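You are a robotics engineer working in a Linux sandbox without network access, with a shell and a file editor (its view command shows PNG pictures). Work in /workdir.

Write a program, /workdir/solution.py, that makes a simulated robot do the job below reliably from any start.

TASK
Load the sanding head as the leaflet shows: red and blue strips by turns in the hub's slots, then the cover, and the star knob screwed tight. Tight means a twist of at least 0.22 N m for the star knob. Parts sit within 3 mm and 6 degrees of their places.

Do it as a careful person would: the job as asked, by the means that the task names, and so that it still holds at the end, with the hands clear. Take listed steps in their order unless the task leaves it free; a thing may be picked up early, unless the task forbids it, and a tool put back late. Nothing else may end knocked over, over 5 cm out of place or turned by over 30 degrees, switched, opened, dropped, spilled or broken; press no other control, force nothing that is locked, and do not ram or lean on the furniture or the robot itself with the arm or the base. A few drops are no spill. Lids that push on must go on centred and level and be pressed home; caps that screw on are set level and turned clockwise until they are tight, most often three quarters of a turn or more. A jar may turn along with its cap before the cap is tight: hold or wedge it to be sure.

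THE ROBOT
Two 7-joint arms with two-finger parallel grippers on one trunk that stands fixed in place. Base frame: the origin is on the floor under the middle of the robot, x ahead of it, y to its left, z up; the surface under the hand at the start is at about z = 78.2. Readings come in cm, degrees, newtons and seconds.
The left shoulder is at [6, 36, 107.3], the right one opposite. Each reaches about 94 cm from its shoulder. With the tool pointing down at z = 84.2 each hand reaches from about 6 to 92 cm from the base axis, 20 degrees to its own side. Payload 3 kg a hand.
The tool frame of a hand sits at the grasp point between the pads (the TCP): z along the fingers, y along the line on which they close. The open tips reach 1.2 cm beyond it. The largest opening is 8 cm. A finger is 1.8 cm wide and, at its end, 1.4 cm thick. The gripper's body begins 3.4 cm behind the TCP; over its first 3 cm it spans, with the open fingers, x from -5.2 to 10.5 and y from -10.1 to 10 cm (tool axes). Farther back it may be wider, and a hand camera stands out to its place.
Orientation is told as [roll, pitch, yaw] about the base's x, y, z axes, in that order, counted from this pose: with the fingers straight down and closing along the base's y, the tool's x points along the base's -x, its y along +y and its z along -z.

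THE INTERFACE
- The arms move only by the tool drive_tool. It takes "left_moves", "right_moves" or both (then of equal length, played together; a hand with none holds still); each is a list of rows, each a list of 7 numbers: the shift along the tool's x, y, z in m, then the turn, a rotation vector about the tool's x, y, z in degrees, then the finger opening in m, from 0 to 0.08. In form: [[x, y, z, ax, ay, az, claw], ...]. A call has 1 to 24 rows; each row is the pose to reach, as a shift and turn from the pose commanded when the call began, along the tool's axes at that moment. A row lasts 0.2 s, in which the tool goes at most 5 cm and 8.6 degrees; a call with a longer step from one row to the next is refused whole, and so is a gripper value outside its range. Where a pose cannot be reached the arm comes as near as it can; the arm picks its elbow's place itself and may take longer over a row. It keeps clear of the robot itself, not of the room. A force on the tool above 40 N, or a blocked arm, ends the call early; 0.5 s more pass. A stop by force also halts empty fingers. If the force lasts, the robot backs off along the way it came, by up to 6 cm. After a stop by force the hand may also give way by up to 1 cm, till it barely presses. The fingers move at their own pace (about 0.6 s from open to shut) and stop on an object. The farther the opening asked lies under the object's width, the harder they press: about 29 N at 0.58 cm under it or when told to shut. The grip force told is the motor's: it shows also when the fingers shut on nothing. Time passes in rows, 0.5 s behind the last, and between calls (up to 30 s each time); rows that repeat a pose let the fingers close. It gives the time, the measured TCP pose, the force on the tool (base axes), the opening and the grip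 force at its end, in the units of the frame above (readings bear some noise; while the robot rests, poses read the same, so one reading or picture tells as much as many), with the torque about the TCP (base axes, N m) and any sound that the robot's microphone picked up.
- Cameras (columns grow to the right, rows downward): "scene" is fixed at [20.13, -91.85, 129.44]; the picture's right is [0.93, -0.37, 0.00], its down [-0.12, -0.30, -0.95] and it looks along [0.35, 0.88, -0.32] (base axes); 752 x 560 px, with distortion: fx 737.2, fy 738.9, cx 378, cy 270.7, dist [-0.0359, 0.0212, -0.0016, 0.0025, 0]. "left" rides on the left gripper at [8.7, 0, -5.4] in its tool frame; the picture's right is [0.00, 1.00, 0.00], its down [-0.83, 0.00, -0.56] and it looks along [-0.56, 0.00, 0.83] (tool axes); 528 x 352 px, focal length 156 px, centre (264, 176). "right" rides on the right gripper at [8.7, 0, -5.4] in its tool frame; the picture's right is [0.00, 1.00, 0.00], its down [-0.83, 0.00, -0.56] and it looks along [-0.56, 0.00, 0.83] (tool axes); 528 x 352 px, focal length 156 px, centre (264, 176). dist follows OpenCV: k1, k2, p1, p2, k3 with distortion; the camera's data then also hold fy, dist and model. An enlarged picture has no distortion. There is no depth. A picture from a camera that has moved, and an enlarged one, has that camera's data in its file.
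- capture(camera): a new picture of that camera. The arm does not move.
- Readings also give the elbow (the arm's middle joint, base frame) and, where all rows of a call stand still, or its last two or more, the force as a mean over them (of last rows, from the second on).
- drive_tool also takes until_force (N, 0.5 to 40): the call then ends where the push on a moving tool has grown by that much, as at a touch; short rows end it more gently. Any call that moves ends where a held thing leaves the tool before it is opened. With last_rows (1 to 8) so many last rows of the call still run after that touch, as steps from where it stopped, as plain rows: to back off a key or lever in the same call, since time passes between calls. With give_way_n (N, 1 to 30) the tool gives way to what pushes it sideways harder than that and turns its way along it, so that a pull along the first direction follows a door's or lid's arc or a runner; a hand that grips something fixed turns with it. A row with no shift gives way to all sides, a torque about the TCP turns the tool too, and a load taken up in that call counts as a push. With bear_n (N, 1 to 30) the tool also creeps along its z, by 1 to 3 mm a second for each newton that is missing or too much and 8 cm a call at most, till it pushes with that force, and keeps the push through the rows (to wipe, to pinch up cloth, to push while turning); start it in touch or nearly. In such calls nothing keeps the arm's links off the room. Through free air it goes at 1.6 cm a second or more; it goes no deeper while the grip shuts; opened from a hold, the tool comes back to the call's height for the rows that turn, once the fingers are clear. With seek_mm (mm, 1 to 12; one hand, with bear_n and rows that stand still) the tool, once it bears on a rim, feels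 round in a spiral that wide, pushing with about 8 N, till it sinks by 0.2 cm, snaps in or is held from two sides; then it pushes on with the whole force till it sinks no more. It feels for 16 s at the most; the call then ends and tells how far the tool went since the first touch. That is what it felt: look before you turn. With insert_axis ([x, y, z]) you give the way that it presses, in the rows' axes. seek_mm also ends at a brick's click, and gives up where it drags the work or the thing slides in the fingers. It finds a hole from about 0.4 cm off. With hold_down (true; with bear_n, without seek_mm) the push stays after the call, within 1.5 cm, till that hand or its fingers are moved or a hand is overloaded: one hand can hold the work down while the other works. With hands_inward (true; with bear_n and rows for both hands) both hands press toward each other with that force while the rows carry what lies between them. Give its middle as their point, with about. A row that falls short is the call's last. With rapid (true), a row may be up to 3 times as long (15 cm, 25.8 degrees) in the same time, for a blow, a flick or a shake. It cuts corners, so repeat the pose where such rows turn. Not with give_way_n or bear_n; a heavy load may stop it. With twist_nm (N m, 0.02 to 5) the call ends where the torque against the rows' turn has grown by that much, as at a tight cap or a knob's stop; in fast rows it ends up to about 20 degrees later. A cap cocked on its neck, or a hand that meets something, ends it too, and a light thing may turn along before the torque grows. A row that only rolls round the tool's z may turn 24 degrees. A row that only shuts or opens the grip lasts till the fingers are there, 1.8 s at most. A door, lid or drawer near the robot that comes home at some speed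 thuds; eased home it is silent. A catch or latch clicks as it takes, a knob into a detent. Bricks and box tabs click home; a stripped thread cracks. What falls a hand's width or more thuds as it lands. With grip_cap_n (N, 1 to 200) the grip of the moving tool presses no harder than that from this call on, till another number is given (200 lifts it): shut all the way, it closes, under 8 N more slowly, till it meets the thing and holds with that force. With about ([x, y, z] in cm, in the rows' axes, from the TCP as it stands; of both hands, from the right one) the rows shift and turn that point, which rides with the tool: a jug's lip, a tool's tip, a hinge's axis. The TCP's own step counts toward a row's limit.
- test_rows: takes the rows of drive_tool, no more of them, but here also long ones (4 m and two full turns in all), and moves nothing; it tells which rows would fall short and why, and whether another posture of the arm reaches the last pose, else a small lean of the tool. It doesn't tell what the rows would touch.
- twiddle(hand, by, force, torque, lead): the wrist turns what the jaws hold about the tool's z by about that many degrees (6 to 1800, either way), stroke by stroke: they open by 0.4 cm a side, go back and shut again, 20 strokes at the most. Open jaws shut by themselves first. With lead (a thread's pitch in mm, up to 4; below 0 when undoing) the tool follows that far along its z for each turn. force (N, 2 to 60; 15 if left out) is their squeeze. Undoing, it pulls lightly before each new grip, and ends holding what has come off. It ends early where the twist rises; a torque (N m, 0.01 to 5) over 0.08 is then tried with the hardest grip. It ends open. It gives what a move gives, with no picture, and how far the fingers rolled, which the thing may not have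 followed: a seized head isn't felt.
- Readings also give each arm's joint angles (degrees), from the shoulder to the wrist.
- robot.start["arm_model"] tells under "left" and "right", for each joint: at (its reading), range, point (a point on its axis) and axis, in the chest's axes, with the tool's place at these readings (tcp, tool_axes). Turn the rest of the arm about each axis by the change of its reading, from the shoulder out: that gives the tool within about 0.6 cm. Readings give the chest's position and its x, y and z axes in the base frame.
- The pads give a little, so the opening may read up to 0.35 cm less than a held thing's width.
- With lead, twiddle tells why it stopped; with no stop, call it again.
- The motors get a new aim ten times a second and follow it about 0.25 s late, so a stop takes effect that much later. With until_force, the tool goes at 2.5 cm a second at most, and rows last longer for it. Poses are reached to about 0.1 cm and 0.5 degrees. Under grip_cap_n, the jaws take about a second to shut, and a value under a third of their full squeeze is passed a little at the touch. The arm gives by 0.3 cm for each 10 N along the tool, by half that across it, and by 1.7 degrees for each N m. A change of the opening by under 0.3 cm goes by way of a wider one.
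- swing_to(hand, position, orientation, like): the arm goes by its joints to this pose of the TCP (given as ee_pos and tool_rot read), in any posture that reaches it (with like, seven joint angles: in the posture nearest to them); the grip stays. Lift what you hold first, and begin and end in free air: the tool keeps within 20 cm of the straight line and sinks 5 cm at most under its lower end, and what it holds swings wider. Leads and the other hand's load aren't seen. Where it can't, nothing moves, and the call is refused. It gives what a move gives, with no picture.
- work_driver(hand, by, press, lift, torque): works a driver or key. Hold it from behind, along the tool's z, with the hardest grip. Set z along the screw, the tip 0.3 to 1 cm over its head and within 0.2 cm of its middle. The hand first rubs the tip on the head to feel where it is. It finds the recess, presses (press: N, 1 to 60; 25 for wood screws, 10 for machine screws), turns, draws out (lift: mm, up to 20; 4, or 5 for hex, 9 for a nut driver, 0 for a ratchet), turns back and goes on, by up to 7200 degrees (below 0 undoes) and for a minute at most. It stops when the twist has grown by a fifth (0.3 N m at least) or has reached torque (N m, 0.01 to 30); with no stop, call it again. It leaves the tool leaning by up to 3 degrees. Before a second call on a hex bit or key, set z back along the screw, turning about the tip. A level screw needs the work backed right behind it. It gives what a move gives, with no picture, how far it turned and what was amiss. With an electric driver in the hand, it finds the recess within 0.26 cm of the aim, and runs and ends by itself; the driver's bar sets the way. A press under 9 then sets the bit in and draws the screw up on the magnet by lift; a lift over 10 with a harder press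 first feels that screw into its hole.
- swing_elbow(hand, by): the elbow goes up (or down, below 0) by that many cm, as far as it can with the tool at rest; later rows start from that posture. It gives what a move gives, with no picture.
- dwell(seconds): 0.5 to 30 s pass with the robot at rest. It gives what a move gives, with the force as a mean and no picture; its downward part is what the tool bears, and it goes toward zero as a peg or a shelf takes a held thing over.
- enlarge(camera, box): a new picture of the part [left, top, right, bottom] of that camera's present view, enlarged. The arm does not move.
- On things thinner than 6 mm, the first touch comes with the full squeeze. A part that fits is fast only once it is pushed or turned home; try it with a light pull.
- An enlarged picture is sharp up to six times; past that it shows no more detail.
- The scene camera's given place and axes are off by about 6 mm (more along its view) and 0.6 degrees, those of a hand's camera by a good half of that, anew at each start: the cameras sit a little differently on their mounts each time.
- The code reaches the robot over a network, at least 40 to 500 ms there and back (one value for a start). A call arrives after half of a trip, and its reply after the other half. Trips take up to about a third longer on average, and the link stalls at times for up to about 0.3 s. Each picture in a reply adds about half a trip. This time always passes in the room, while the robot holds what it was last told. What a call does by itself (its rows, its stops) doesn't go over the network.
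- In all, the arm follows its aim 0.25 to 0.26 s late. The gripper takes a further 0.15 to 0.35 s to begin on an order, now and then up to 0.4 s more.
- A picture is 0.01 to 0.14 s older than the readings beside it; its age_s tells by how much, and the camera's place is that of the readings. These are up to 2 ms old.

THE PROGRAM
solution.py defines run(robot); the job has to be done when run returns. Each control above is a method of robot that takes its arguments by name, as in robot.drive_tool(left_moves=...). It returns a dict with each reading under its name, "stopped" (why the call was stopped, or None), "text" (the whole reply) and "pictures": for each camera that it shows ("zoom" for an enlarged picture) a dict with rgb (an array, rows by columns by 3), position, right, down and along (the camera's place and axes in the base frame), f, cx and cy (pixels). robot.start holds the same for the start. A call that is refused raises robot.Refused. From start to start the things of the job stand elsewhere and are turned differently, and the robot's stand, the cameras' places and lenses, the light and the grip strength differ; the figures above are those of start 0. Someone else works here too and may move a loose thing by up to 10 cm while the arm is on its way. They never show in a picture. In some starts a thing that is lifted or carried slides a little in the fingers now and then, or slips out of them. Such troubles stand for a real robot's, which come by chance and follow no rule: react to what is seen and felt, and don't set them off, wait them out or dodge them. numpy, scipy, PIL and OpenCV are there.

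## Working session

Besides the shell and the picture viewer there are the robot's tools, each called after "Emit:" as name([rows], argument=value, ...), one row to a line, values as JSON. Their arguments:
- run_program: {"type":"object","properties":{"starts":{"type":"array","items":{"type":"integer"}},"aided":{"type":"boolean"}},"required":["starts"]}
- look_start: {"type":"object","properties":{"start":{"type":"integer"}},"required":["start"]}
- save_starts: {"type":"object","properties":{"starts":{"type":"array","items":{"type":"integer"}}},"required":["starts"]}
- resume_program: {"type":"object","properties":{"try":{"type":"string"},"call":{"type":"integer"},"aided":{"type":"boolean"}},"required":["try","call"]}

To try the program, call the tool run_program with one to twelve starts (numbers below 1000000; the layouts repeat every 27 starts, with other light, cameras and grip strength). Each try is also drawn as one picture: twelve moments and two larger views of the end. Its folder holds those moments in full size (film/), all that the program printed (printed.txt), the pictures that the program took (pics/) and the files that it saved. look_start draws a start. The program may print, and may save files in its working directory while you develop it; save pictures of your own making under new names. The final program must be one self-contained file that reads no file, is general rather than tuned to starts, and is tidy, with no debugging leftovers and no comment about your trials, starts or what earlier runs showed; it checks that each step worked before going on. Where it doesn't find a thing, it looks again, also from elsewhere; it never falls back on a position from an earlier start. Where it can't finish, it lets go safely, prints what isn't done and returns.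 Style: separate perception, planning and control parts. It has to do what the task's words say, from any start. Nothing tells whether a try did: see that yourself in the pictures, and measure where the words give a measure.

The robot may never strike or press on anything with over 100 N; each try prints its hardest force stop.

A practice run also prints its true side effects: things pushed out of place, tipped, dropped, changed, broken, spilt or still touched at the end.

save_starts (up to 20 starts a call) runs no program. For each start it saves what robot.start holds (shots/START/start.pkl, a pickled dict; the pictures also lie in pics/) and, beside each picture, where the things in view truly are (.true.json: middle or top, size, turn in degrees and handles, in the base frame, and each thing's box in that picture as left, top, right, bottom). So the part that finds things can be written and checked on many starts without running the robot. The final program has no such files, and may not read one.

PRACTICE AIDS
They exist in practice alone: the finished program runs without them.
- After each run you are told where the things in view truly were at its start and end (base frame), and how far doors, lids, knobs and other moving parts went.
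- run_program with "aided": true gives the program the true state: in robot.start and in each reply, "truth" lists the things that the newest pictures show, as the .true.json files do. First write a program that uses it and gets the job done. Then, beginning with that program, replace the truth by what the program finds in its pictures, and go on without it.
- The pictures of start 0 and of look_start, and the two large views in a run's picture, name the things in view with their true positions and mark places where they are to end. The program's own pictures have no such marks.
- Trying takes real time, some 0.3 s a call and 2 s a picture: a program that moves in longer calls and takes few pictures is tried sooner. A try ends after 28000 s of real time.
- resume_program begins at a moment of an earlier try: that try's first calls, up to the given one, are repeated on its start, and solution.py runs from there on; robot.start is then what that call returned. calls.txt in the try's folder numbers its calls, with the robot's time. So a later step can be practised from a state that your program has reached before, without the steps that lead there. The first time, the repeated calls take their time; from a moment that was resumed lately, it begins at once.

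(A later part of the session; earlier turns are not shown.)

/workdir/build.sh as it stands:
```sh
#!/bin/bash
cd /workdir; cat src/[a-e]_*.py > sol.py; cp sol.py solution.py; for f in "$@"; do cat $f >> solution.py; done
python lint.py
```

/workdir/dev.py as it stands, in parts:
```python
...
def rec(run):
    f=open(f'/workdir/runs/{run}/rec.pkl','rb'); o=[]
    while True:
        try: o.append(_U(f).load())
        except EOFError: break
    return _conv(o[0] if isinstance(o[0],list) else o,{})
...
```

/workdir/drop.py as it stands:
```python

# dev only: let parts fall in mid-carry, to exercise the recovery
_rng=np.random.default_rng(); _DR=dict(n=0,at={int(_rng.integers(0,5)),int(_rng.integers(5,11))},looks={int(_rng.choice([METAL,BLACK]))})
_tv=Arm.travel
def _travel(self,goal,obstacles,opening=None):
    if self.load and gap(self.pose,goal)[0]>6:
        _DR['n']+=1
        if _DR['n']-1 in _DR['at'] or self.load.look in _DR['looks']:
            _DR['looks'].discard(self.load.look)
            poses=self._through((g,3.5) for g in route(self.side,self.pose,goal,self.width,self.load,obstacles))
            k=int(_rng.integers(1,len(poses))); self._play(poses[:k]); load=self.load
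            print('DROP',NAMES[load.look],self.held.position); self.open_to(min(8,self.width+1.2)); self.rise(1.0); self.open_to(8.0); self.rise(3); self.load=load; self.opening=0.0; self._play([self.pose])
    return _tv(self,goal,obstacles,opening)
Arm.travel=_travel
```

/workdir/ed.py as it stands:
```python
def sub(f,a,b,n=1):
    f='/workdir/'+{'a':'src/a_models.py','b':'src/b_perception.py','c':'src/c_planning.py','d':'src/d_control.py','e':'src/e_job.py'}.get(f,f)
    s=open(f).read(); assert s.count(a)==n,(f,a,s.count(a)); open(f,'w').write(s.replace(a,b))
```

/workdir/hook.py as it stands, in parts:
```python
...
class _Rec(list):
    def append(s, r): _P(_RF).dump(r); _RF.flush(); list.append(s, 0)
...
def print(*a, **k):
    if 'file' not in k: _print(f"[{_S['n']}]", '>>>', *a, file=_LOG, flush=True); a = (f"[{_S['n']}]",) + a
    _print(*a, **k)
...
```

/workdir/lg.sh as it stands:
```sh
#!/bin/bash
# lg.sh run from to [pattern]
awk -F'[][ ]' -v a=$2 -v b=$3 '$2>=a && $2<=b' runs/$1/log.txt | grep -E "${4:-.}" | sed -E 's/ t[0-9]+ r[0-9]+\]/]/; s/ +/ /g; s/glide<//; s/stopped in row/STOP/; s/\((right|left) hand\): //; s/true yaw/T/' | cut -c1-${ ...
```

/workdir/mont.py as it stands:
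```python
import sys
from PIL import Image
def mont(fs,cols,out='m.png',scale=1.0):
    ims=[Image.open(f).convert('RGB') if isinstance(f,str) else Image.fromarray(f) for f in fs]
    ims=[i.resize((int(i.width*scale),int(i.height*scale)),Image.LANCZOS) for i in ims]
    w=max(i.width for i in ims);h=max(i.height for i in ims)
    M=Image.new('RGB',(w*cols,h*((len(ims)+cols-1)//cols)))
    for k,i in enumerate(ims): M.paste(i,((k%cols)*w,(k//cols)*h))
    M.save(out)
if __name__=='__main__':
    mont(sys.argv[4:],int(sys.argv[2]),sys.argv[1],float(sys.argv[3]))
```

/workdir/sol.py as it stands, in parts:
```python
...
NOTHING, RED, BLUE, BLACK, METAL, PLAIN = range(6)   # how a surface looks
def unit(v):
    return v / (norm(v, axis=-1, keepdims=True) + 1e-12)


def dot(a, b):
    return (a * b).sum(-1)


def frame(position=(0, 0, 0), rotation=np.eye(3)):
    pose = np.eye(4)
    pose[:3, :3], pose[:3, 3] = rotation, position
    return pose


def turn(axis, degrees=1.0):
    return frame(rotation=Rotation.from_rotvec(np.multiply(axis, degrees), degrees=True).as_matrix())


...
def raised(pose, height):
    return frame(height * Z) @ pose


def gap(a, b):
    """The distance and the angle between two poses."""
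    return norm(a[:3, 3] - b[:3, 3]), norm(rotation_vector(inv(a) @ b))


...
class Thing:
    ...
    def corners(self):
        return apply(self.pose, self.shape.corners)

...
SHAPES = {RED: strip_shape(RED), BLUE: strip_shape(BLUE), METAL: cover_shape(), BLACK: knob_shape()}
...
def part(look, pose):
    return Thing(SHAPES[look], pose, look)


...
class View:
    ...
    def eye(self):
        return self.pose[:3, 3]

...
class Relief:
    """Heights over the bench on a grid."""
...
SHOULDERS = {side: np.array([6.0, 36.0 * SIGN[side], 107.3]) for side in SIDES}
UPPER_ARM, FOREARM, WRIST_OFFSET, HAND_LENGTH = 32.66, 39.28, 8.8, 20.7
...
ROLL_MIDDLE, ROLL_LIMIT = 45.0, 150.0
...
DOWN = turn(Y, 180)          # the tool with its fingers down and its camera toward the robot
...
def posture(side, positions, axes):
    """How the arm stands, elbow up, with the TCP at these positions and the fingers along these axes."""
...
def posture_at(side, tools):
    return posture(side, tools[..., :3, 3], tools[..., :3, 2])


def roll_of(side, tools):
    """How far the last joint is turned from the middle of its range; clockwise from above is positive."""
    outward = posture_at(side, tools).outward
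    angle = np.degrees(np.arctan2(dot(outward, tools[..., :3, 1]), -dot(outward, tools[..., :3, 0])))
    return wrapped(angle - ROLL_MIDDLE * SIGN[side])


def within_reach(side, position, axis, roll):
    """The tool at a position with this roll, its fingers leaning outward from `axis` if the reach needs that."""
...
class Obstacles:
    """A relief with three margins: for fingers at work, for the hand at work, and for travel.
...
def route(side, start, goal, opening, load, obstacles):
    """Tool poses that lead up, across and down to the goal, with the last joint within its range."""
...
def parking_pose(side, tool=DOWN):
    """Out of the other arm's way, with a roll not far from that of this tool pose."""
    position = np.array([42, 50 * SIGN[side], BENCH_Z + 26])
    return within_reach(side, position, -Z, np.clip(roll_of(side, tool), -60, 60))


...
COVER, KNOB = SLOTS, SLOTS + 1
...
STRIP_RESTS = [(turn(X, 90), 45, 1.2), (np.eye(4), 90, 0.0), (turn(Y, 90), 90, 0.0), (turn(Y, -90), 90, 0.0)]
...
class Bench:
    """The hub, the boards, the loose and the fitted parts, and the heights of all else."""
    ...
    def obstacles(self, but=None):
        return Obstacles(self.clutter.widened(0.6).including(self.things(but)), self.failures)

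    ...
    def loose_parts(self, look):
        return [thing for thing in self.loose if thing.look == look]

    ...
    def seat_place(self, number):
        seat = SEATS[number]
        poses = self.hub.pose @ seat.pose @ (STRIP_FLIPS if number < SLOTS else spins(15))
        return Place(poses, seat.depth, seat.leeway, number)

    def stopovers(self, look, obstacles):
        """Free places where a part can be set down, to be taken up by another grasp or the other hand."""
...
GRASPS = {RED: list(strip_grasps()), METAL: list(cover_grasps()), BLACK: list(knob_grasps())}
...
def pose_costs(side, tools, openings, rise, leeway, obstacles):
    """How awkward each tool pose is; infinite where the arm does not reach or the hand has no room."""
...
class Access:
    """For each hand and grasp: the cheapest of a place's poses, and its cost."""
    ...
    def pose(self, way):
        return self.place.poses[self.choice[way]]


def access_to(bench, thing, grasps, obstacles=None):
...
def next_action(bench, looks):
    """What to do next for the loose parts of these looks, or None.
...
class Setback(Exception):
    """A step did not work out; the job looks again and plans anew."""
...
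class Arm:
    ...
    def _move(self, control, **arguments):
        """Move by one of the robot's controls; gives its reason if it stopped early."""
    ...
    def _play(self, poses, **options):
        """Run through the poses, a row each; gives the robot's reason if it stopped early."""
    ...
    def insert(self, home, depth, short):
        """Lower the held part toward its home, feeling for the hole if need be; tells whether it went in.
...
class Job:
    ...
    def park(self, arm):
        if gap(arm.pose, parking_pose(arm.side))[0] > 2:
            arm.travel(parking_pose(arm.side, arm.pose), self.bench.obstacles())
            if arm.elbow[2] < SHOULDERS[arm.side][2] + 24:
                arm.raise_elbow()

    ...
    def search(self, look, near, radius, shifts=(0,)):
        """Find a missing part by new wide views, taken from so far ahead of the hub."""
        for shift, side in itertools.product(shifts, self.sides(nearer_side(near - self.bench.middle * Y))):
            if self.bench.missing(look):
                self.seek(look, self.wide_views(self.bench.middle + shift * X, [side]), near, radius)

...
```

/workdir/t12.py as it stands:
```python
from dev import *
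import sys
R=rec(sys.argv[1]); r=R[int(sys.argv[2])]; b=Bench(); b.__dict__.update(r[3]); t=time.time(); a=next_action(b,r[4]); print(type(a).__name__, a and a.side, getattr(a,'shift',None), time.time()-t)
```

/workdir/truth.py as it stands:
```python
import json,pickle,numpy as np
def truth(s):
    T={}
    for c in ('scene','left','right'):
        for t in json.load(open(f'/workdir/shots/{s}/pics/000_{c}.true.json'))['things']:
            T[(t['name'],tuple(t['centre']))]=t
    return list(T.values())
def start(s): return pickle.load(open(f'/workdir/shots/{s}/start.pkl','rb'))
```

```bash
cd /workdir && W=210 ./lg.sh 033_start88 316 339 | grep -v '#[0-9]* recognise'; echo; W=200 ./lg.sh 033_start85 275 403 'PLAN|places|>>>' ; W=200 ./lg.sh 033_start85 275 330 'recognise .+' | awk 'NR%3==0'; ls runs/033_start88; sed -n '334,338p' runs/033_start88/calls.txt | cut -c1-300
```

```text
[317] travel<close_views r 21 [48.79, -19.46, 89.14] e w 8.01 F [-0.1, -0.1, -0.4] M [0.02, 0.06, 0.04] q7 -150 elb 138 
[318] PLAN #107 right w1.9 c3.0 star [ 48.78 -16.54 79.57] yaw -62.2 tilt 179.4 -> star [47.51 -8. 80.07] yaw -0.0 tilt 90.0 lean 59/30 spare 33.0/31.5 roll 23/-79 2s
[319] travel<transfer r 24 [48.76, -16.46, 87.36] e w 3.76 F [-1.0, -0.1, 0.0] M [-0.02, 0.0, 0.0] q7 -25 elb 137 
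[320] travel<transfer r 2 [48.86, -16.63, 85.51] e w 3.76 F [0.5, -1.1, 0.7] M [0.01, 0.0, 0.0] q7 -24 elb 136 
[321] #108 sight star [ 48.74 -16.55 79.57] yaw 118.0 tilt 179.0 (0.99 0.96 1.00) moved 0.03 0.7 | err [-0.06 -0.05 0.07] T -62.0 tilt 180
[322] feel<close_on<pick r 14 [48.74, -16.47, 81.08] e w 3.76 F [-0.4, -0.2, 1.4] M [0.03, 0.0, -0.01] q7 -18 elb 133 
[323] open_to<close_on<pick r 1 [48.74, -16.47, 81.03] e w 1.84 F [-0.7, -0.6, 0.4] M [0.0, 0.02, 0.03] q7 -18 elb 133 
[324] rise<pick r 4 [48.71, -16.45, 83.34] e w 1.84 F [-0.4, -0.1, -0.9] M [0.0, 0.03, 0.01] q7 -21 elb 135 
[325] travel<put r 24 [48.4, -14.4, 83.43] e w 1.84 F [-0.1, -0.2, 0.4] M [0.01, 0.02, 0.04] q7 83 elb 136 
[326] travel<put r 24 [47.94, -11.86, 83.33] e w 1.84 F [0.3, 0.3, -0.9] M [0.01, -0.03, 0.0] q7 3 elb 133 
[327] travel<put r 24 [47.71, -10.81, 83.34] e w 1.84 F [0.6, -0.3, -0.2] M [-0.01, -0.01, 0.01] q7 24 elb 131 
[328] travel<put r 21 [47.57, -9.45, 81.19] e w 1.84 F [-0.7, -0.3, 0.5] M [-0.01, 0.0, 0.01] q7 53 elb 127 
[329] #109 track_load star [47.57 -8.12 81.22] yaw 2.1 tilt 91.3 (0.90 0.87 1.00) moved 0.08 1.5 | err [-0.03 -0.12 0.02] T -179.0 tilt 90
[330] insert<put r 2 [47.5, -9.29, 80.32] e w 1.84 F [-0.1, 0.3, -0.1] M [-0.06, -0.02, 0.01] q7 48 elb 126 
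[331] feel<lower<insert r 6 [47.49, -9.47, 79.96] e w 1.84 F [0.2, -0.5, -0.4] M [0.02, 0.0, 0.01] q7 48 elb 126 STOP 6 the force on the to 
[332] open_to<let_go<transfer r 1 [47.48, -9.46, 79.96] e w 3.88 F [-0.1, -0.3, -0.5] M [-0.01, 0.0, 0.01] q7 48 elb 126 
[333] withdraw<let_go r 5 [47.41, -9.49, 84.38] e w 3.88 F [0.7, -0.6, -0.4] M [0.02, 0.01, -0.01] q7 57 elb 129 
[333] PLAN #110 right w4.0 c1.0 star [47.51 -8. 80.07] yaw -0.0 tilt 90.0 -> 11 lean 35/55 spare 20.8/19.3 roll 18/-77 0s
[334] travel<transfer r 19 [47.31, -8.93, 84.68] e w 5.44 F [0.2, -0.1, -0.1] M [0.01, 0.0, -0.01] q7 94 elb 129 SHORT 
[334] >>> Setback: the right arm fell short by 1.8 cm and 52 degrees.
[334] PLAN #111 right w4.0 c1.0 star [47.51 -8. 80.07] yaw -0.0 tilt 90.0 -> 11 lean 35/55 spare 20.8/19.3 roll 18/-77 2s
[335] travel<transfer r 15 [47.15, -8.84, 84.46] e w 5.44 F [-0.2, 0.5, -0.1] M [0.02, 0.0, -0.01] q7 94 elb 129 SHORT 
[335] >>> Setback: the right arm fell short by 1.7 cm and 51 degrees.
[335] PLAN #112 right w4.0 c1.0 star [47.51 -8. 80.07] yaw -0.0 tilt 90.0 -> star [47.51 0. 79.73] yaw 86.7 tilt 59.0 lean 10/21 spare 27.5/23.5 roll 4/-81 2s
[336] travel<transfer r 12 [47.01, -8.85, 84.65] e w 5.44 F [-0.3, 0.0, 1.0] M [-0.02, -0.01, 0.0] q7 94 elb 130 SHORT 
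[336] >>> Setback: the right arm fell short by 1.7 cm and 25 degrees.
[336] PLAN #113 left w4.0 c1.0 star [47.51 -8. 80.07] yaw -0.0 tilt 90.0 -> star [47.51 0. 79.73] yaw 131.7 tilt 59.0 lean 20/51 spare 14.6/25.2 roll -15/-35 2s
[337] travel<park r 23 [46.86, -8.83, 85.66] e w 5.44 F [-0.4, -0.2, 0.1] M [-0.01, 0.0, 0.01] q7 94 elb 130 SHORT 
[337] >>> Setback: the right arm fell short by 45.4 cm and 31 degrees.
[337] PLAN #114 left w4.0 c1.0 star [47.51 -8. 80.07] yaw -0.0 tilt 90.0 -> star [47.51 0. 79.73] yaw 131.7 tilt 59.0 lean 20/51 spare 14.6/25.2 roll -15/-35 2s
[338] travel<park r 23 [46.69, -8.88, 86.45] e w 5.44 F [0.6, 0.2, 0.3] M [0.02, 0.04, 0.0] q7 93 elb 131 SHORT 
[338] >>> Setback: the right arm fell short by 45.0 cm and 33 degrees.
[338] PLAN #115 left w4.0 c1.0 star [47.51 -8. 80.07] yaw -0.0 tilt 90.0 -> star [47.51 0. 79.73] yaw 131.7 tilt 59.0 lean 20/51 spare 14.6/25.2 roll -15/-35 3s
[339] travel<park r 23 [46.53, -8.96, 87.34] e w 5.44 F [-0.8, -0.4, 0.8] M [0.01, 0.02, 0.02] q7 92 elb 132 SHORT 
[339] >>> Setback: the right arm fell short by 44.6 cm and 33 degrees.
[339] PLAN #116 left w4.0 c1.0 star [47.51 -8. 80.07] yaw -0.0 tilt 90.0 -> star [47.51 0. 79.73] yaw 131.7 tilt 59.0 lean 20/51 spare 14.6/25.2 roll -15/-35 4s

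[275] >>> Setback: the cover slipped out of the fingers.
[287] #95 places 4 [(0.13, 71.5, 12.0, 89.2), (0.13, 68.0, 19.0, 79.6), (0.1, 92.0, 0.0, 81.7), (0.07, 89.5, 14.5, 81.7), (0.07, 88.5, 23.5, 81.7), (0.06, 88.5, 29.5, 81.7)]
[299] PLAN #105 DRAG left cove [67.82 18.32 79.55] yaw 179.8 tilt 153.4 by [-4.83 1.29 0. ] lean 0 4s
[309] PLAN #110 DRAG left cove [67.13 17.88 79.02] yaw -157.1 tilt 179.6 by [-5. 0. 0.] lean 20 4s
[321] PLAN #115 DRAG left cove [62.2 17.79 79.01] yaw 122.1 tilt 179.7 by [-5. 0. 0.] lean 0 4s
[331] PLAN #120 DRAG left cove [57.3 17.85 79.02] yaw 1.8 tilt 179.8 by [-4.83 -1.29 0. ] lean 0 4s
[341] PLAN #125 DRAG left cove [52.6 16.61 78.99] yaw 0.5 tilt 179.6 by [-0. -5. 0.] lean 0 5s
[352] PLAN #130 none (4,) STUCK ['cove [52.71 12.19 79.02] yaw 60.7 tilt 179.7']
[371] #133 places 4 [(0.37, 54.0, 11.5, 78.8), (0.12, 71.5, 12.0, 89.2), (0.09, 94.0, -0.5, 81.7), (0.07, 94.0, 9.5, 80.6), (0.06, 94.0, 27.0, 80.6), (0.05, 94.0, 22.0, 78.8)]
[377] PLAN #138 none (4,) STUCK ['cove [52.7 12.2 78.99] yaw 0.3 tilt 179.9']
[395] #141 places 4 [(0.36, 54.0, 11.5, 78.8), (0.12, 72.0, 12.0, 89.2), (0.09, 94.0, -0.5, 81.7), (0.07, 94.0, 9.0, 80.6), (0.06, 94.0, 27.0, 80.6), (0.05, 89.5, 23.5, 81.7)]
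[401] PLAN #146 none (4,) STUCK ['cove [52.7 12.19 79.02] yaw 121.4 tilt 179.8']
[401] >>> Giving up: no way was found to go on.
[403] >>> Not done: cover, star knob.
[403] >>> calls 403 robot s 993.6 real s 1253 cpu 147 MB 318
[293] #99 recognise cove [73.99 10.47 84.08] yaw 164.3 tilt 85.7 (0.27 0.30 0.35) moved 1.16 3.2 | err [ 6.19 -7.93 4.58] T 122.0 tilt 153
[299] #104 recognise cove [67.82 18.32 79.55] yaw 179.8 tilt 153.4 (0.98 0.97 0.98) moved 0.00 0.7 | err [ 0.02 -0.08 0.05] T 122.0 tilt 153
[309] #109 recognise cove [67.13 17.88 79.02] yaw -157.1 tilt 179.6 (1.00 0.96 0.98) moved 0.00 0.6 | err [ 0.03 -0.02 0.02] T 129.0 tilt 180
[321] #114 recognise cove [62.2 17.79 79.01] yaw 122.1 tilt 179.7 (1.00 0.93 1.00) moved 0.00 0.7 | err [-0. -0.11 -0.19] T 130.0 tilt 173
calls.txt
film
film.png
log.txt
pics
printed.txt
rec.pkl
solution.py
334 888.5 s drive_tool
335 891.8 s drive_tool
336 895.2 s drive_tool
337 898.2 s drive_tool
338 901.3 s drive_tool
```

```bash
cd /workdir && cat > t16.py <<'E'
from dev import *
R=rec('033_start85'); r=R[130]; b=Bench(); b.__dict__.update(r[3])
th=b.loose_parts(METAL)[0]; G=GRASPS[METAL]; ob=b.obstacles()
def lean(g): return round(np.degrees(np.arctan2(g.tool[0,2],-g.tool[2,2])))
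def show(n,a): print(n,[[ (lean(g)) for g,c in zip(G,cs) if np.isfinite(c) and g.width>7 and abs(lean(g))>20] for cs in a.costs])
show('start',access_to(b,th,G))
show('seat',Access(G,b.seat_place(COVER),ob))
P=b.stopovers(METAL,ob); print(len(P),b.middle)
for p in P[:4]: show(p.poses[0][:3,3],Access(G,p,ob))
R=rec('033_start88'); r=R[107]; b=Bench(); b.__dict__.update(r[3]); m=next_action(b,r[4])
t0=raised(m.start@m.grasp.tool,2.4); t1=raised(m.goal@m.grasp.tool,1)
for p in route(m.side,t0,t1,2,None,b.obstacles(but=m.thing))[::2]: print(p[:3,2],'%.0f %.0f'%(posture_at(m.side,p).bend,roll_of(m.side,p)),posture_at(m.side,p).outward)
E
python t16.py; python - <<'E'
import pickle
s=pickle.load(open('/workdir/shots/0/start.pkl','rb'))
print([j['range'] for j in s['arm_model']['right']['joints']])
E
```

```text
start [[180, 174, 168, 162, 156, 150, 144, 138, 132, -144, -150, -156, -162, -168, -174], [180, 174, 168, 162, 156, 150, 144, 138, 132, -144, -150, -156, -162, -168, -174]]
seat [[], []]
18 [72.54 10.04 86.8 ]
[52.54  0.   79.01] [[30, 24, -24, -30, -36, -42, -48], [30, 24, -24, -30, -36, -42, -48]]
[52.54  0.   81.99] [[114, 108, 102, 96, 90, 84, 78, 72, 66, 60, 54, 48, 42, 36, 30, 24, -36, -42, -48, -54, -60, -66, -72, -90, -96, -102, -108, -114, -120, -126, -132], [108, 102, 96, 90, 84, 60, 54, 48, 42, 36, 30, 24, -30, -36, -42, -48, -54, -60, -66, -72, -78, -84, -90, -96, -102, -108, -114, -120, -126, -132]]
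[52.54  0.   81.99] [[108, 102, 96, 90, 84, 78, 72, 66, 60, 54, 48, 42, 36, 30, 24, -42, -48, -54, -60, -66, -72, -78, -84, -90, -96, -102, -108, -114], [114, 108, 102, 96, 90, 84, 78, 72, 66, 60, 54, 48, 42, 36, 30, 24, -42, -48, -54, -60, -66, -72, -78, -84, -90, -96, -102, -108, -114, -120, -126, -132, -138]]
[52.54  0.   81.99] [[114, 108, 102, 96, 90, 84, 78, 72, 66, 60, 54, 48, 42, 36, 30, 24, -36, -42, -48, -54, -60, -66, -72, -78, -84, -90, -96, -102, -108, -114, -120, -126, -132, -138], [114, 108, 102, 96, 90, 84, 78, 72, 66, 60, 54, 48, 42, 36, 30, 24, -36, -42, -48, -54, -60, -66, -72, -78, -84, -90, -96, -102, -108, -114, -120, -126, -132, -138]]
[ 0.73 -0.46 -0.51] 55 20 [-0.16  0.61 -0.78]
[ 0.7  -0.38 -0.6 ] 47 8 [-0.22  0.69 -0.69]
[ 0.66 -0.27 -0.7 ] 37 -3 [-0.28  0.77 -0.57]
[ 0.59 -0.15 -0.79] -34 -14 [ 0.67 -0.45  0.59]
[ 0.5  -0.01 -0.87] -23 -26 [ 0.81 -0.36  0.47]
[ 0.38  0.13 -0.91] -14 -37 [0.92 0.08 0.39]
[ 0.26  0.27 -0.93] -11 -49 [0.13 0.94 0.31]
[ 0.15  0.38 -0.91] 12 -60 [ 0.59 -0.77 -0.22]
[ 0.04  0.46 -0.88] 22 -72 [ 0.9  -0.41 -0.17]
[ 0.    0.5  -0.87] 26 -77 [ 0.88 -0.42 -0.24]Traceback (most recent call last):
  File "<stdin>", line 3, in <module>
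KeyError: 'joints'
```

```bash
cd /workdir && cp -r src src_v3 && python - <<'E'
import pickle
s=pickle.load(open('/workdir/shots/0/start.pkl','rb'))
print(s['arm_model']['right']['range'] if isinstance(s['arm_model']['right'],dict) else s['arm_model']['right'])
from ed import sub
sub('c','''Posture = namedtuple("Posture", "wrist outward spare bend")''','''# `spare` is the reach left, `bend` the angle from forearm to hand, and `swivel` how far that bend is from downward.
Posture = namedtuple("Posture", "wrist outward spare bend swivel")''')
sub('c','''    return Posture(wrist + SHOULDERS[side], outward, UPPER_ARM + FOREARM - span, bend)''','''    hinge, level_hinge = unit(np.cross(forearm, axes)), unit(np.cross(forearm, -Z))
    swivel = np.degrees(np.arccos(np.clip(dot(hinge, level_hinge), -1, 1)))
    return Posture(wrist + SHOULDERS[side], outward, UPPER_ARM + FOREARM - span, bend, swivel)''')
sub('c','''METAL: [(np.eye(4), 360, 1.2), (turn(X, 78), 45, 0.0)],
         BLACK''','''
         METAL: [(np.eye(4), 360, 1.2), (raised(turn(X, 76), 1.0), 45, 0.0)],       # let go so, it falls boss up
         BLACK''')
sub('c','BLUE: STRIP_RESTS, \n','BLUE: STRIP_RESTS,\n')
sub('c','''            middle = frame(spot - part(look, attitude).corners[:, 2].min() * Z)''','''            middle = frame(spot - (SHAPES[look].corners @ attitude[2, :3]).min() * Z)''')
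E
./build.sh; cat > t17.py <<'E'
from dev import *
import glob,os,re
for d in sorted(glob.glob('runs/029_*')+glob.glob('runs/03[03]_*')+['runs/032_start105']):
    run=os.path.basename(d); R=None
    for l in open(d+'/log.txt'):
        m=re.search(r'PLAN #(\d+) .* lean (\d+)/(\d+)',l)
        if m and max(int(m[2]),int(m[3]))>=28:
            R=R or rec(run); r=R[int(m[1])]; b=Bench(); b.__dict__.update(r[3])
            if len(b.failures)>3: continue
            a=next_action(b,r[4])
            if isinstance(a,Move):
                P=[posture_at(a.side,p@a.grasp.tool) for p in (a.start,a.goal)]
                print(run[4:],m[1],'lean',m[2],m[3],'bend %.0f %.0f'%(P[0].bend,P[1].bend),'swivel %.0f %.0f'%(P[0].swivel,P[1].swivel),flush=True)
E
python t17.py;  python t12.py 033_start85 130
```

```text
[[-164.0, 164.0], [-99.0, 99.0], [-164.0, 164.0], [6.0, 174.0], [-164.0, 164.0], [-33.0, 179.0], [-209.0, 119.0]]

start60 57 lean 30 60 bend 31 39 swivel 70 119
start60 73 lean 30 60 bend 41 56 swivel 46 97
start60 142 lean 11 50 bend 32 32 swivel 21 88
start76 72 lean 30 60 bend 42 40 swivel 49 100
start76 84 lean 30 60 bend 43 40 swivel 46 100
start76 96 lean 30 60 bend 56 40 swivel 56 91
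start77 25 lean 8 70 bend 43 41 swivel 9 150
start79 30 lean 50 40 bend 42 75 swivel 91 18
start79 45 lean 3 40 bend 40 44 swivel 2 61
start79 59 lean 29 30 bend 22 32 swivel 55 45
start80 25 lean 9 65 bend 41 72 swivel 13 72
start82 45 lean 8 65 bend 66 58 swivel 9 83
start82 50 lean 40 40 bend 30 68 swivel 43 43
start82 93 lean 45 45 bend 55 62 swivel 54 53
start82 100 lean 45 45 bend 55 62 swivel 54 53
start84 135 lean 50 40 bend 46 22 swivel 79 60
start78 26 lean 31 31 bend 29 30 swivel 22 72
start78 29 lean 14 45 bend 34 28 swivel 23 92
start105 46 lean 30 60 bend 42 44 swivel 48 91
start105 53 lean 30 60 bend 39 44 swivel 52 91
start86 67 lean 28 55 bend 62 56 swivel 32 71
start86 90 lean 18 60 bend 59 46 swivel 21 120
start86 126 lean 9 35 bend 48 35 swivel 12 53
start88 100 lean 15 45 bend 29 30 swivel 33 82
start88 107 lean 59 30 bend 56 25 swivel 99 83
start88 110 lean 35 55 bend 61 29 swivel 29 110
start88 111 lean 35 55 bend 61 29 swivel 29 110
start88 113 lean 20 51 bend 57 36 swivel 15 108
start88 114 lean 20 51 bend 57 36 swivel 15 108
start88 115 lean 20 51 bend 57 36 swivel 15 108
start88 116 lean 20 51 bend 57 36 swivel 15 108
start88 117 lean 20 51 bend 57 36 swivel 15 108
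start88 118 lean 20 51 bend 57 36 swivel 15 108
start88 119 lean 20 51 bend 57 36 swivel 15 108
start88 120 lean 20 51 bend 57 36 swivel 15 108
start88 121 lean 20 51 bend 57 36 swivel 15 108
start88 122 lean 20 51 bend 57 36 swivel 15 108
start88 123 lean 20 51 bend 57 36 swivel 15 108
start88 124 lean 20 51 bend 57 36 swivel 15 108
start88 125 lean 20 51 bend 57 36 swivel 15 108
start88 126 lean 20 51 bend 57 36 swivel 15 108
start89 48 lean 45 45 bend 56 89 swivel 58 34
start90 62 lean 31 50 bend 75 69 swivel 25 55
start91 35 lean 1 35 bend 40 79 swivel 2 30
start93 40 lean 0 35 bend 36 78 swivel 0 26
start93 71 lean 40 50 bend 85 61 swivel 22 61
Move right None 3.4543330669403076
```

```bash
cd /workdir && python - <<'E'
from ed import sub
sub('c','''# `spare` is the reach left, `bend` the angle from forearm to hand, and `swivel` how far that bend is from downward.
Posture = namedtuple("Posture", "wrist outward spare bend swivel")''','''# `spare` is the reach that is left, and `bend` the angle from the forearm to the hand.
Posture = namedtuple("Posture", "wrist outward spare bend")''')
sub('c','''    hinge, level_hinge = unit(np.cross(forearm, axes)), unit(np.cross(forearm, -Z))
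    swivel = np.degrees(np.arccos(np.clip(dot(hinge, level_hinge), -1, 1)))
    return Posture(wrist + SHOULDERS[side], outward, UPPER_ARM + FOREARM - span, bend, swivel)''','''    return Posture(wrist + SHOULDERS[side], outward, UPPER_ARM + FOREARM - span, bend)''')
sub('c','''    ends = np.array([np.r_[pose[:2, 3], pose[:3, 2], roll_of(side, pose)] for pose in (start, goal)])
    count = 2 + int(max(norm(ends[1, :2] - ends[0, :2]) / 3, abs(ends[1, 5] - ends[0, 5]) / 6))
    level = max(start[2, 3], goal[2, 3])
    for _ in range(4):
        across = [within_reach(side, np.r_[step[:2], level], unit(step[2:5]), step[5])
                  for step in np.linspace(*ends, count)]
''','''    stops = [np.r_[pose[:2, 3], pose[:3, 2], roll_of(side, pose)] for pose in (start, goal)]
    if start[:3, 2] @ goal[:3, 2] < 0.8:            # upright between unlike leans, lest the wrist turn over
        stops.insert(1, np.mean(stops, 0) * (1, 1, 0, 0, 1, 1))
    steps = stops[:1]
    for stop in stops[1:]:
        change = stop - steps[-1]
        count = 2 + int(max(norm(change[:2]) / 3, norm(change[2:5]) / 0.12, abs(change[5]) / 6))
        steps += list(np.linspace(steps[-1], stop, count)[1:])
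    level = max(start[2, 3], goal[2, 3])
    for _ in range(4):
        across = [within_reach(side, np.r_[step[:2], level], unit(step[2:5]), step[5]) for step in steps]
''')
sub('c','''    costs[(roll > ROLL_LIMIT) | (np.maximum(roll, 3 * lean) > 7 * low.bend)] = np.inf
''','''    half_leaning = posture(side, tools[..., :3, 3] + rise * Z, unit(tools[..., :3, 2] - Z))
    costs[(roll > ROLL_LIMIT) | (np.maximum(roll, 3 * lean) > 7 * low.bend) | (half_leaning.bend < 5)] = np.inf
''')
sub('d','''        self.load = None             # the held part, with its pose in the tool's frame
''','''        self.load = None             # the held part, with its pose in the tool's frame
        self.usual_joints = list(robot.start[f"{side}_joint angles"])
        self.tangled = False         # whether a joint seems to be at its limit
''')
sub('d','''            if not options and (distance > 1.5 or angle > 3):
''','''            if not options and (distance > 1.5 or angle > 3):
                self.tangled = angle > 15
''')
sub('d','''    def raise_elbow(self):''','''    def untangle(self, goal):
        """Creep up into free air, and go by the joints to a pose in the usual posture."""
        for _ in range(40):
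            if self.pose[2, 3] > goal[2, 3] or self._play([raised(self.pose, k) for k in (1, 2, 3)], until_force=8):
                break
        if self.pose[2, 3] < goal[2, 3] - 5:
            raise Setback(f"the {self.side} arm cannot rise")
        self.tangled = False
        angles = Rotation.from_matrix((goal @ DOWN)[:3, :3]).as_euler("xyz", degrees=True)
        self._move("swing_to", hand=self.side, position=goal[:3, 3].tolist(), orientation=angles.tolist(),
                   like=self.usual_joints)

    def raise_elbow(self):''')
sub('e','''    def park(self, arm):
        if gap''','''    def park(self, arm):
        if arm.tangled:
            arm.untangle(parking_pose(arm.side))
        if gap''')
sub('e','''            if arm.side != side:
                self.park(arm)''','''            if arm.side != side or arm.tangled:
                self.park(arm)''')
E
python resume.py 033_start88 110; ./build.sh hook.py res.py; cat > t18.py <<'E'
# continuity of routes between random feasible poses
from dev import *
rng=np.random.default_rng(0); ob=Obstacles(Relief()); T=[]
while len(T)<400:
    t=frame((rng.uniform(45,88),rng.uniform(-35,15),rng.uniform(84,92)))@turn(Z,rng.uniform(0,360))@turn(X,rng.uniform(0,70))@turn(Z,rng.uniform(0,360))@DOWN
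    if np.isfinite(pose_costs('right',t[None],[2],4.5,0,ob)[0]): T.append(raised(t,4.5))
bad=0
for a,b in zip(T,T[1:]):
    r=route('right',a,b,2,None,ob); j=max(gap(p,q)[1] for p,q in zip([a]+r,r)); mb=min(posture_at('right',p).bend for p in r)
    if j>40 or mb<3: bad+=1; print('%.0f %.0f'%(j,mb),a[:3,3],a[:3,2],b[:3,3],b[:3,2]) if bad<8 else 0
print(bad)
E
python t18.py
```

```text
call 333

146 -65 [ 46.47 -28.34  95.16] [ 0.86 -0.36 -0.36] [ 71.23 -30.89  93.59] [ 0.29  0.19 -0.94]
179 -34 [ 55.24 -34.78  88.76] [ 0.02  0.29 -0.96] [71.92 -7.42 91.61] [ 0.91 -0.1  -0.41]
44 17 [71.92 -7.42 91.61] [ 0.91 -0.1  -0.41] [61.14 -9.29 90.38] [-0.41  0.21 -0.89]
175 -39 [ 81.51 -30.53  89.73] [ 0.07 -0.63 -0.77] [ 76.17 -31.28  92.99] [ 0.86 -0.36 -0.35]
4
```

Emit:
resume_program(try="033_start88", call=333, aided=true)

```text
start 88: the program ran to its end; ended at 1242 s after 137 calls; force stops 0; side effects: none; picture: runs/034_start88/film.png
truly, at the start (base frame, cm): red sanding strip middle [60.4, 11.6, 81.6], turned -92.0 degrees; blue sanding strip middle [65.0, 11.4, 81.6], turned -92.0 degrees; red sanding strip middle [74.2, 11.0, 81.6], turned -92.0 degrees; blue sanding strip middle [69.6, 11.2, 81.6], turned -92.0 degrees; red sanding strip middle [61.8, -19.1, 81.6], turned -92.0 degrees; blue sanding strip middle [78.8, 10.8, 81.6], turned -92.0 degrees; red sanding strip middle [66.4, -19.3, 81.6], turned -92.0 degrees; blue sanding strip middle [57.2, -19.0, 81.6], turned -92.0 degrees; red sanding strip middle [71.0, -19.5, 81.6], turned -92.0 degrees; blue sanding strip middle [75.6, -19.6, 81.6], turned -92.0 degrees; hub cover middle [63.1, 20.7, 79.9], turned 90.0 degrees; star knob middle [58.6, -35.6, 79.7], turned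 137.0 degrees; rough wooden holder middle [63.5, 37.0, 81.4], turned -160.0 degrees; parts board middle [69.8, 15.7, 79.3], turned -92.0 degrees; parts board middle [66.3, -23.8, 79.3], turned -92.0 degrees; rough wooden holder middle [72.0, 39.0, 81.4], turned -162.0 degrees
truly, at the end (base frame, cm): red sanding strip middle [64.3, -0.7, 84.2], turned 126.0 degrees; blue sanding strip middle [70.5, -9.3, 84.2], turned -54.0 degrees; red sanding strip middle [70.6, -0.8, 84.2], turned 54.0 degrees; blue sanding strip middle [62.4, -3.4, 84.2], turned 162.0 degrees; red sanding strip middle [62.4, -6.7, 84.2], turned -162.0 degrees; blue sanding strip middle [72.5, -3.4, 84.2], turned 18.0 degrees; red sanding strip middle [67.4, -10.3, 84.2], turned -90.0 degrees; blue sanding strip middle [64.4, -9.3, 84.2], turned -126.0 degrees; red sanding strip middle [72.5, -6.7, 84.2], turned -18.0 degrees; blue sanding strip middle [67.4, 0.3, 84.2], turned 90.0 degrees; hub cover middle [67.4, -5.1, 87.6], turned 71.0 degrees; star knob middle [67.5, -5.0, 89.7], turned 17.0 degrees; rough wooden holder middle [63.5, 37.0, 81.4], turned -160.0 degrees; speed dial middle [68.9, -51.8, 80.7], turned to 90.0 degrees (shut 0.0, open 180.0); rough wooden holder middle [70.0, 54.0, 81.4], turned -110.0 degrees; hand brush middle [67.0, 73.0, 82.1], turned -82.0 degrees
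truly, parts that move: speed dial turns from 0 (shut) to 180 (open) degrees: 90 at the start, 90 to 90 on the way, 90 at the end; grinder switch slides from 0 (shut) to 12 (open) mm: -0 at the start, -0 to -0 on the way, -0 at the end
[337] Setback: the right arm fell short by 42.9 cm and 36 degrees.
[470] Done: all parts are home, and the star knob is tightened to 0.63 N m.
[470] calls 470 robot s 1241.7 real s 1417 cpu 33 MB 148
```

```bash
cd /workdir && W=150 ./lg.sh 034_start88 337 372 'untangle|PLAN' | awk 'NR<3||NR%5==0||/r 0 |PLAN/'; python - <<'E'
from ed import sub
sub('c','''    half_leaning = posture(side, tools[..., :3, 3] + rise * Z, unit(tools[..., :3, 2] - Z))
    costs[(roll > ROLL_LIMIT) | (np.maximum(roll, 3 * lean) > 7 * low.bend) | (half_leaning.bend < 5)] = np.inf
''','''    costs[(roll > ROLL_LIMIT) | (np.maximum(roll, 3 * lean) > 7 * low.bend)] = np.inf
    for righting in (0.5, 1, 2):                            # nor may it straighten on the way to upright
        costs[posture(side, tools[..., :3, 3] + rise * Z, unit(tools[..., :3, 2] - righting * Z)).bend < 5] = np.inf
''')
E
python resume.py 033_start85 130; echo 'STAGES = STAGES[:2]' >> res.py; ./build.sh hook.py res.py; python t18.py
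```

```text
[338] untangle<park<engage r 3 [47.26, -9.4, 92.24] e w 3.88 F [-0.3, 0.7, 1.0] M [-0.04, -0.01, -0.01] q7 83 elb 131 SHORT 
[339] untangle<park<engage r 3 [47.14, -9.34, 93.14] e w 3.88 F [-0.4, 0.5, -0.2] M [-0.03, 0.0, -0.02] q7 84 elb 132 SHORT 
[342] untangle<park<engage r 3 [46.72, -9.19, 95.7] e w 3.88 F [-0.8, 0.6, 0.1] M [0.01, -0.01, 0.0] q7 84 elb 133 SHORT 
[347] untangle<park<engage r 3 [46.05, -9.05, 99.79] e w 3.88 F [0.1, 1.3, 0.8] M [-0.01, 0.01, -0.01] q7 89 elb 135 SHORT 
[352] untangle<park<engage r 3 [45.48, -8.86, 103.42] e w 3.88 F [0.4, 0.3, 0.3] M [-0.02, -0.03, 0.02] q7 90 elb 136 SHORT 
[355] untangle<park<engage r 0 [41.97, -49.99, 104.19] e w 3.88 F [-0.6, -0.3, 0.0] M [-0.01, 0.01, 0.0] q7 44 elb 134 
[368] PLAN #13 right w4.0 c1.0 star [47.51 -8. 80.07] yaw -0.0 tilt 90.0 -> 11 lean 35/55 spare 20.8/19.3 roll 18/-77 0s
call 352

179 -34 [ 55.24 -34.78  88.76] [ 0.02  0.29 -0.96] [71.92 -7.42 91.61] [ 0.91 -0.1  -0.41]
44 17 [71.92 -7.42 91.61] [ 0.91 -0.1  -0.41] [61.14 -9.29 90.38] [-0.41  0.21 -0.89]
175 -39 [ 81.51 -30.53  89.73] [ 0.07 -0.63 -0.77] [ 76.17 -31.28  92.99] [ 0.86 -0.36 -0.35]
3
```

Emit:
resume_program(try="033_start85", call=352, aided=true)

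```text
start 85: the program ran to its end; ended at 1062 s after 72 calls; force stops 0; side effects: none; picture: runs/035_start85/film.png
truly, at the start (base frame, cm): red sanding strip middle [61.8, 25.7, 81.6], turned -95.0 degrees; blue sanding strip middle [66.4, 25.3, 81.6], turned -95.0 degrees; red sanding strip middle [75.6, 24.6, 81.6], turned -95.0 degrees; blue sanding strip middle [71.0, 24.9, 81.6], turned -95.0 degrees; red sanding strip middle [66.9, -5.3, 81.6], turned -89.0 degrees; blue sanding strip middle [80.2, 24.2, 81.6], turned -95.0 degrees; red sanding strip middle [71.5, -5.2, 81.6], turned -89.0 degrees; blue sanding strip middle [62.3, -5.3, 81.6], turned -89.0 degrees; red sanding strip middle [76.1, -5.2, 81.6], turned -89.0 degrees; blue sanding strip middle [80.7, -5.1, 81.6], turned -89.0 degrees; hub cover middle [69.8, 34.6, 79.9], turned -95.0 degrees; star knob middle [67.3, -18.0, 80.4], turned 152.0 degrees; parts board middle [71.5, -9.7, 79.3], turned -89.0 degrees; parts board middle [71.4, 29.4, 79.3], turned -95.0 degrees; rough wooden holder middle [68.5, 52.0, 81.4], turned -160.0 degrees; grinder switch middle [84.8, -34.6, 85.0], slid to -0.0 (shut 0.0, open 1.2)
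truly, at the end (base frame, cm): red sanding strip middle [69.4, 14.3, 84.2], turned 127.0 degrees; blue sanding strip middle [67.5, 11.6, 84.2], turned 162.0 degrees; red sanding strip middle [75.6, 14.3, 84.2], turned 54.0 degrees; blue sanding strip middle [72.4, 15.3, 84.3], turned 92.0 degrees; red sanding strip middle [67.5, 8.3, 84.2], turned -162.0 degrees; blue sanding strip middle [77.6, 11.6, 84.2], turned 18.0 degrees; red sanding strip middle [77.5, 8.3, 84.2], turned -18.0 degrees; blue sanding strip middle [69.4, 5.7, 84.2], turned -126.0 degrees; red sanding strip middle [72.5, 4.7, 84.2], turned -90.0 degrees; blue sanding strip middle [75.7, 5.7, 84.2], turned -54.0 degrees; hub cover middle [72.6, 9.9, 87.6], turned 85.0 degrees; star knob middle [67.3, -18.0, 80.4], turned 152.0 degrees; rough wooden holder middle [68.5, 52.0, 81.4], turned -160.0 degrees; speed dial middle [73.9, -36.8, 80.7], turned to 90.0 degrees (shut 0.0, open 180.0); rough wooden holder middle [77.0, 54.0, 81.4], turned -162.0 degrees; parts board middle [71.1, 29.7, 79.3], turned -96.0 degrees
truly, parts that move: grinder switch slides from 0 (shut) to 12 (open) mm: -0 at the start, -0 to -0 on the way, -0 at the end; speed dial turns from 0 (shut) to 180 (open) degrees: 90 at the start, 90 to 90 on the way, 90 at the end
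[381] Setback: the cover is not where it was.
[424] Not done: star knob.
[424] calls 424 robot s 1061.7 real s 1108 cpu 36 MB 169
```

```bash
cd /workdir && W=170 ./lg.sh 035_start85 337 472 'PLAN|insert'; python - <<'E'
from ed import sub
sub('c','''    for righting in (0.5, 1, 2):                            # nor may it straighten on the way to upright
        costs[posture(side, tools[..., :3, 3] + rise * Z, unit(tools[..., :3, 2] - righting * Z)).bend < 5] = np.inf
''','''    for righting in (0.2, 0.5, 1, 2):                       # nor may it straighten on the way to upright
        costs[posture(side, tools[..., :3, 3] + 8 * Z, unit(tools[..., :3, 2] - righting * Z)).bend < 5] = np.inf
''')
E
./build.sh hook.py drop.py; python t18.py; cat t5.py | head -30; (time python t5.py) 2>&1 | cut -c1-150 | tail -32
```

```text
[361] PLAN #11 right w7.3 c5.0 cove [52.71 12.19 79.02] yaw 60.7 tilt 179.7 -> cove [52.54 0. 82.98] yaw -90.0 tilt 76.0 lean 36/68 spare 17.7/24.7 roll -60/73 4s
[373] insert<put r 2 [52.59, -1.2, 83.13] e w 7.01 F [0.2, -0.1, -0.9] M [0.01, -0.02, 0.0] q7 31 elb 128 
[374] feel<lower<insert r 5 [52.48, -1.17, 82.61] e w 7.01 F [0.7, 0.6, -1.2] M [-0.02, -0.03, 0.0] q7 31 elb 127 
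[376] PLAN #15 left w2.8 c0.0 cove [52.54 0. 82.98] yaw -90.0 tilt 76.0 -> 10 lean 61/15 spare 24.9/14.3 roll -78/-54 1s
[402] PLAN #23 left w2.8 c0.0 cove [52.76 -1.87 79.05] yaw -0.1 tilt 0.1 -> 10 lean 0/0 spare 20.2/9.2 roll 6/-6 0s
[413] insert<put l 2 [72.58, 9.96, 91.57] e w 2.63 F [0.3, -0.2, -0.5] M [0.0, 0.0, -0.01] q7 -60 elb 123 
[414] feel<lower<insert l 18 [72.55, 9.91, 88.54] e w 2.63 F [0.3, -0.2, 0.6] M [0.0, 0.03, 0.01] q7 -60 elb 122 STOP 18 the force on the to 

179 -34 [ 55.24 -34.78  88.76] [ 0.02  0.29 -0.96] [71.92 -7.42 91.61] [ 0.91 -0.1  -0.41]
44 17 [71.92 -7.42 91.61] [ 0.91 -0.1  -0.41] [61.14 -9.29 90.38] [-0.41  0.21 -0.89]
175 -39 [ 81.51 -30.53  89.73] [ 0.07 -0.63 -0.77] [ 76.17 -31.28  92.99] [ 0.86 -0.36 -0.35]
3
from dev import *
import sys
def bench_of(s):
    T=truth(s); b=Bench()
    st=[part(RED if 'red' in t['name'] else BLUE,frame(t['centre'][:2]+[POCKET_Z])@turn(Z,t['yaw'])) for t in T if 'strip' in t['name']]
    h=[t['centre'] for t in T if t['name']=='slotted hub']
    m=np.mean([a.position for a in st],0); c=h[0][:2] if h else (round((m[0]-2.5)/5)*5+2.5,round(m[1]/5)*5)
    b.hub=Thing(HUB,frame((*c,86.8))@turn(Z,-90),METAL); b.boards=boards_under(st,b.hub); b.loose=st; b.middle=b.hub.position
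    b.clutter=Relief().including([Thing(Shape([],[(lattice((17.5,30),(-12,30),[-8.6]).tolist()+lattice((25,30),(-12,30),[18]).tolist(),PLAIN)]),frame(b.middle))])
    for t in T:
        if 'cover' in t['name']: b.loose.append(part(METAL,frame(t['centre'])))
        if 'knob' in t['name']: b.loose.append(part(BLACK,frame(t['centre'])@turn(Z,t['yaw'])@turn(X,t['tilt'])))
    return b
ln=lambda t:np.degrees(np.arccos(-t[2,2].clip(-1,1)))
def M(m):
    if isinstance(m,Carry): return f"CARRY {m.shift}"
    if isinstance(m,Drag): return f"DRAG {m.side[0]} {m.thing.position.round(1)} by {m.shift.round(1)} lean {ln(m.tool):.0f}"
    g=m.grasp; t0=m.start@g.tool; t1=m.goal@g.tool
    return f"{m.side[0]} w{g.width:.1f} c{g.cost} ({m.thing.position[0]:.0f},{m.thing.position[1]:.0f})->{m.place.seat if m.place.seat is not None else D(m.thing.at(m.goal))} lean {ln(t0):.0f}/{ln(t1):.0f} sp {posture_at(m.side,t0).spare:.1f}/{posture_at(m.side,t1).spare:.1f}"
def do(b,m):
    if isinstance(m,Carry): b.hub=b.hub.at(frame(m.shift)@b.hub.pose); return
    b.loose.remove(m.thing)
    if isinstance(m,Drag): b.loose.append(m.thing.at(frame(m.shift)@m.thing.pose)); return
    if in_pocket(m.thing): b.note_pocket(m.thing)
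    if m.place.seat is None: b.loose.append(m.thing.at(m.goal))
    else: b.fitted[m.place.seat]=SEATS[m.place.seat].pose
if __name__=='__main__':
  for s in map(int,sys.argv[1:]):
    b=bench_of(s); t=time.time(); print('start',s,b.hub.position); n=0
    order=''

real	0m0.687s
user	0m0.721s
sys	0m0.064s
```

```bash
cd /workdir && python - <<'E'
from ed import sub
sub('c','''    for righting in (0.2, 0.5, 1, 2):                       # nor may it straighten on the way to upright
        costs[posture(side, tools[..., :3, 3] + 8 * Z, unit(tools[..., :3, 2] - righting * Z)).bend < 5] = np.inf
''','''    costs[may_turn_over(side, tools[..., :3, 3] + rise * Z, tools[..., :3, 2])] = np.inf
''')
sub('c','''def within_reach(''','''def may_turn_over(side, positions, axes):
    """Whether the wrist might straighten and turn over as the fingers go from these axes to upright."""
    ahead = unit((positions - SHOULDERS[side]) * (1, 1, 0))
    return (dot(axes, ahead) > 0.8) | (posture(side, positions, unit(axes - Z)).bend < 5)


def within_reach(''')
E
./build.sh hook.py drop.py; python t18.py; tail -12 t5.py; nproc; (python t5.py $(seq 0 13) > t5a.txt & python t5.py $(seq 14 26) > t5b.txt; wait); cat t5a.txt t5b.txt | tail -8 | cut -c1-150;  cat t5a.txt t5b.txt | grep -ciE 'none|fail|stuck'
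```

```text
146 -65 [ 46.47 -28.34  95.16] [ 0.86 -0.36 -0.36] [ 71.23 -30.89  93.59] [ 0.29  0.19 -0.94]
179 -34 [ 55.24 -34.78  88.76] [ 0.02  0.29 -0.96] [71.92 -7.42 91.61] [ 0.91 -0.1  -0.41]
44 17 [71.92 -7.42 91.61] [ 0.91 -0.1  -0.41] [61.14 -9.29 90.38] [-0.41  0.21 -0.89]
3
    for looks in STAGES:
        for _ in range(22):
            if not any(map(b.open_seats,looks)): break
            m=next_action(b,looks)
            if m is None: print('   NONE',looks,len(b.loose)); break
            if isinstance(m,Carry): print('  ',M(m)); do(b,m); continue
            n+=1; look=m.thing.look; order+=NAMES[look][0]
            if isinstance(m,Drag) or m.place.seat is None or look==BLACK: print('  ',NAMES[look][:4],M(m))
            do(b,m)
    if KNOB in b.fitted:
        b.fitted[KNOB]=raised(b.fitted[KNOB],0.7); r=screwing_pose(b); print('   screw',r and (r[0],posture_at(*r).spare.round(2),roll_of(*r).round()), 'press',[bool(pressing_pose(b,k)) for k in (10,)])
    print('  moves',n,order,'time',time.time()-t)
2
start 25 [67.5  0.  86.8]
   star r w3.5 c0.0 (65,-29)->11 lean 0/0 sp 20.8/9.4
   screw ('right', np.float64(9.3), np.float64(-75.0)) press [False]
  moves 12 rrrrrbbbbbcs time 31.26367735862732
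start 26 [67.5  0.  86.8]
   star r w3.5 c0.0 (53,-31)->11 lean 5/5 sp 31.8/10.2
   screw ('right', np.float64(9.3), np.float64(-75.0)) press [False]
  moves 12 rrrrrbbbbbcs time 28.620994806289673
0
```

```bash
cd /workdir && python - <<'E'
from ed import sub
sub('c','(dot(axes, ahead) > 0.8)','(dot(axes, ahead) > 0.72)')
E
./build.sh hook.py drop.py; python t18.py; (python t5.py $(seq 0 13) > t5a.txt & python t5.py $(seq 14 26) > t5b.txt; wait); cat t5a.txt t5b.txt | grep moves | cut -d' ' -f4,5 | sort | uniq -c;  cat t5a.txt t5b.txt | grep -ciE 'none|fail|stuck'
```

```text
0
     26 12 rrrrrbbbbbcs
      1 13 rrrrrbbbbbcss
0
```

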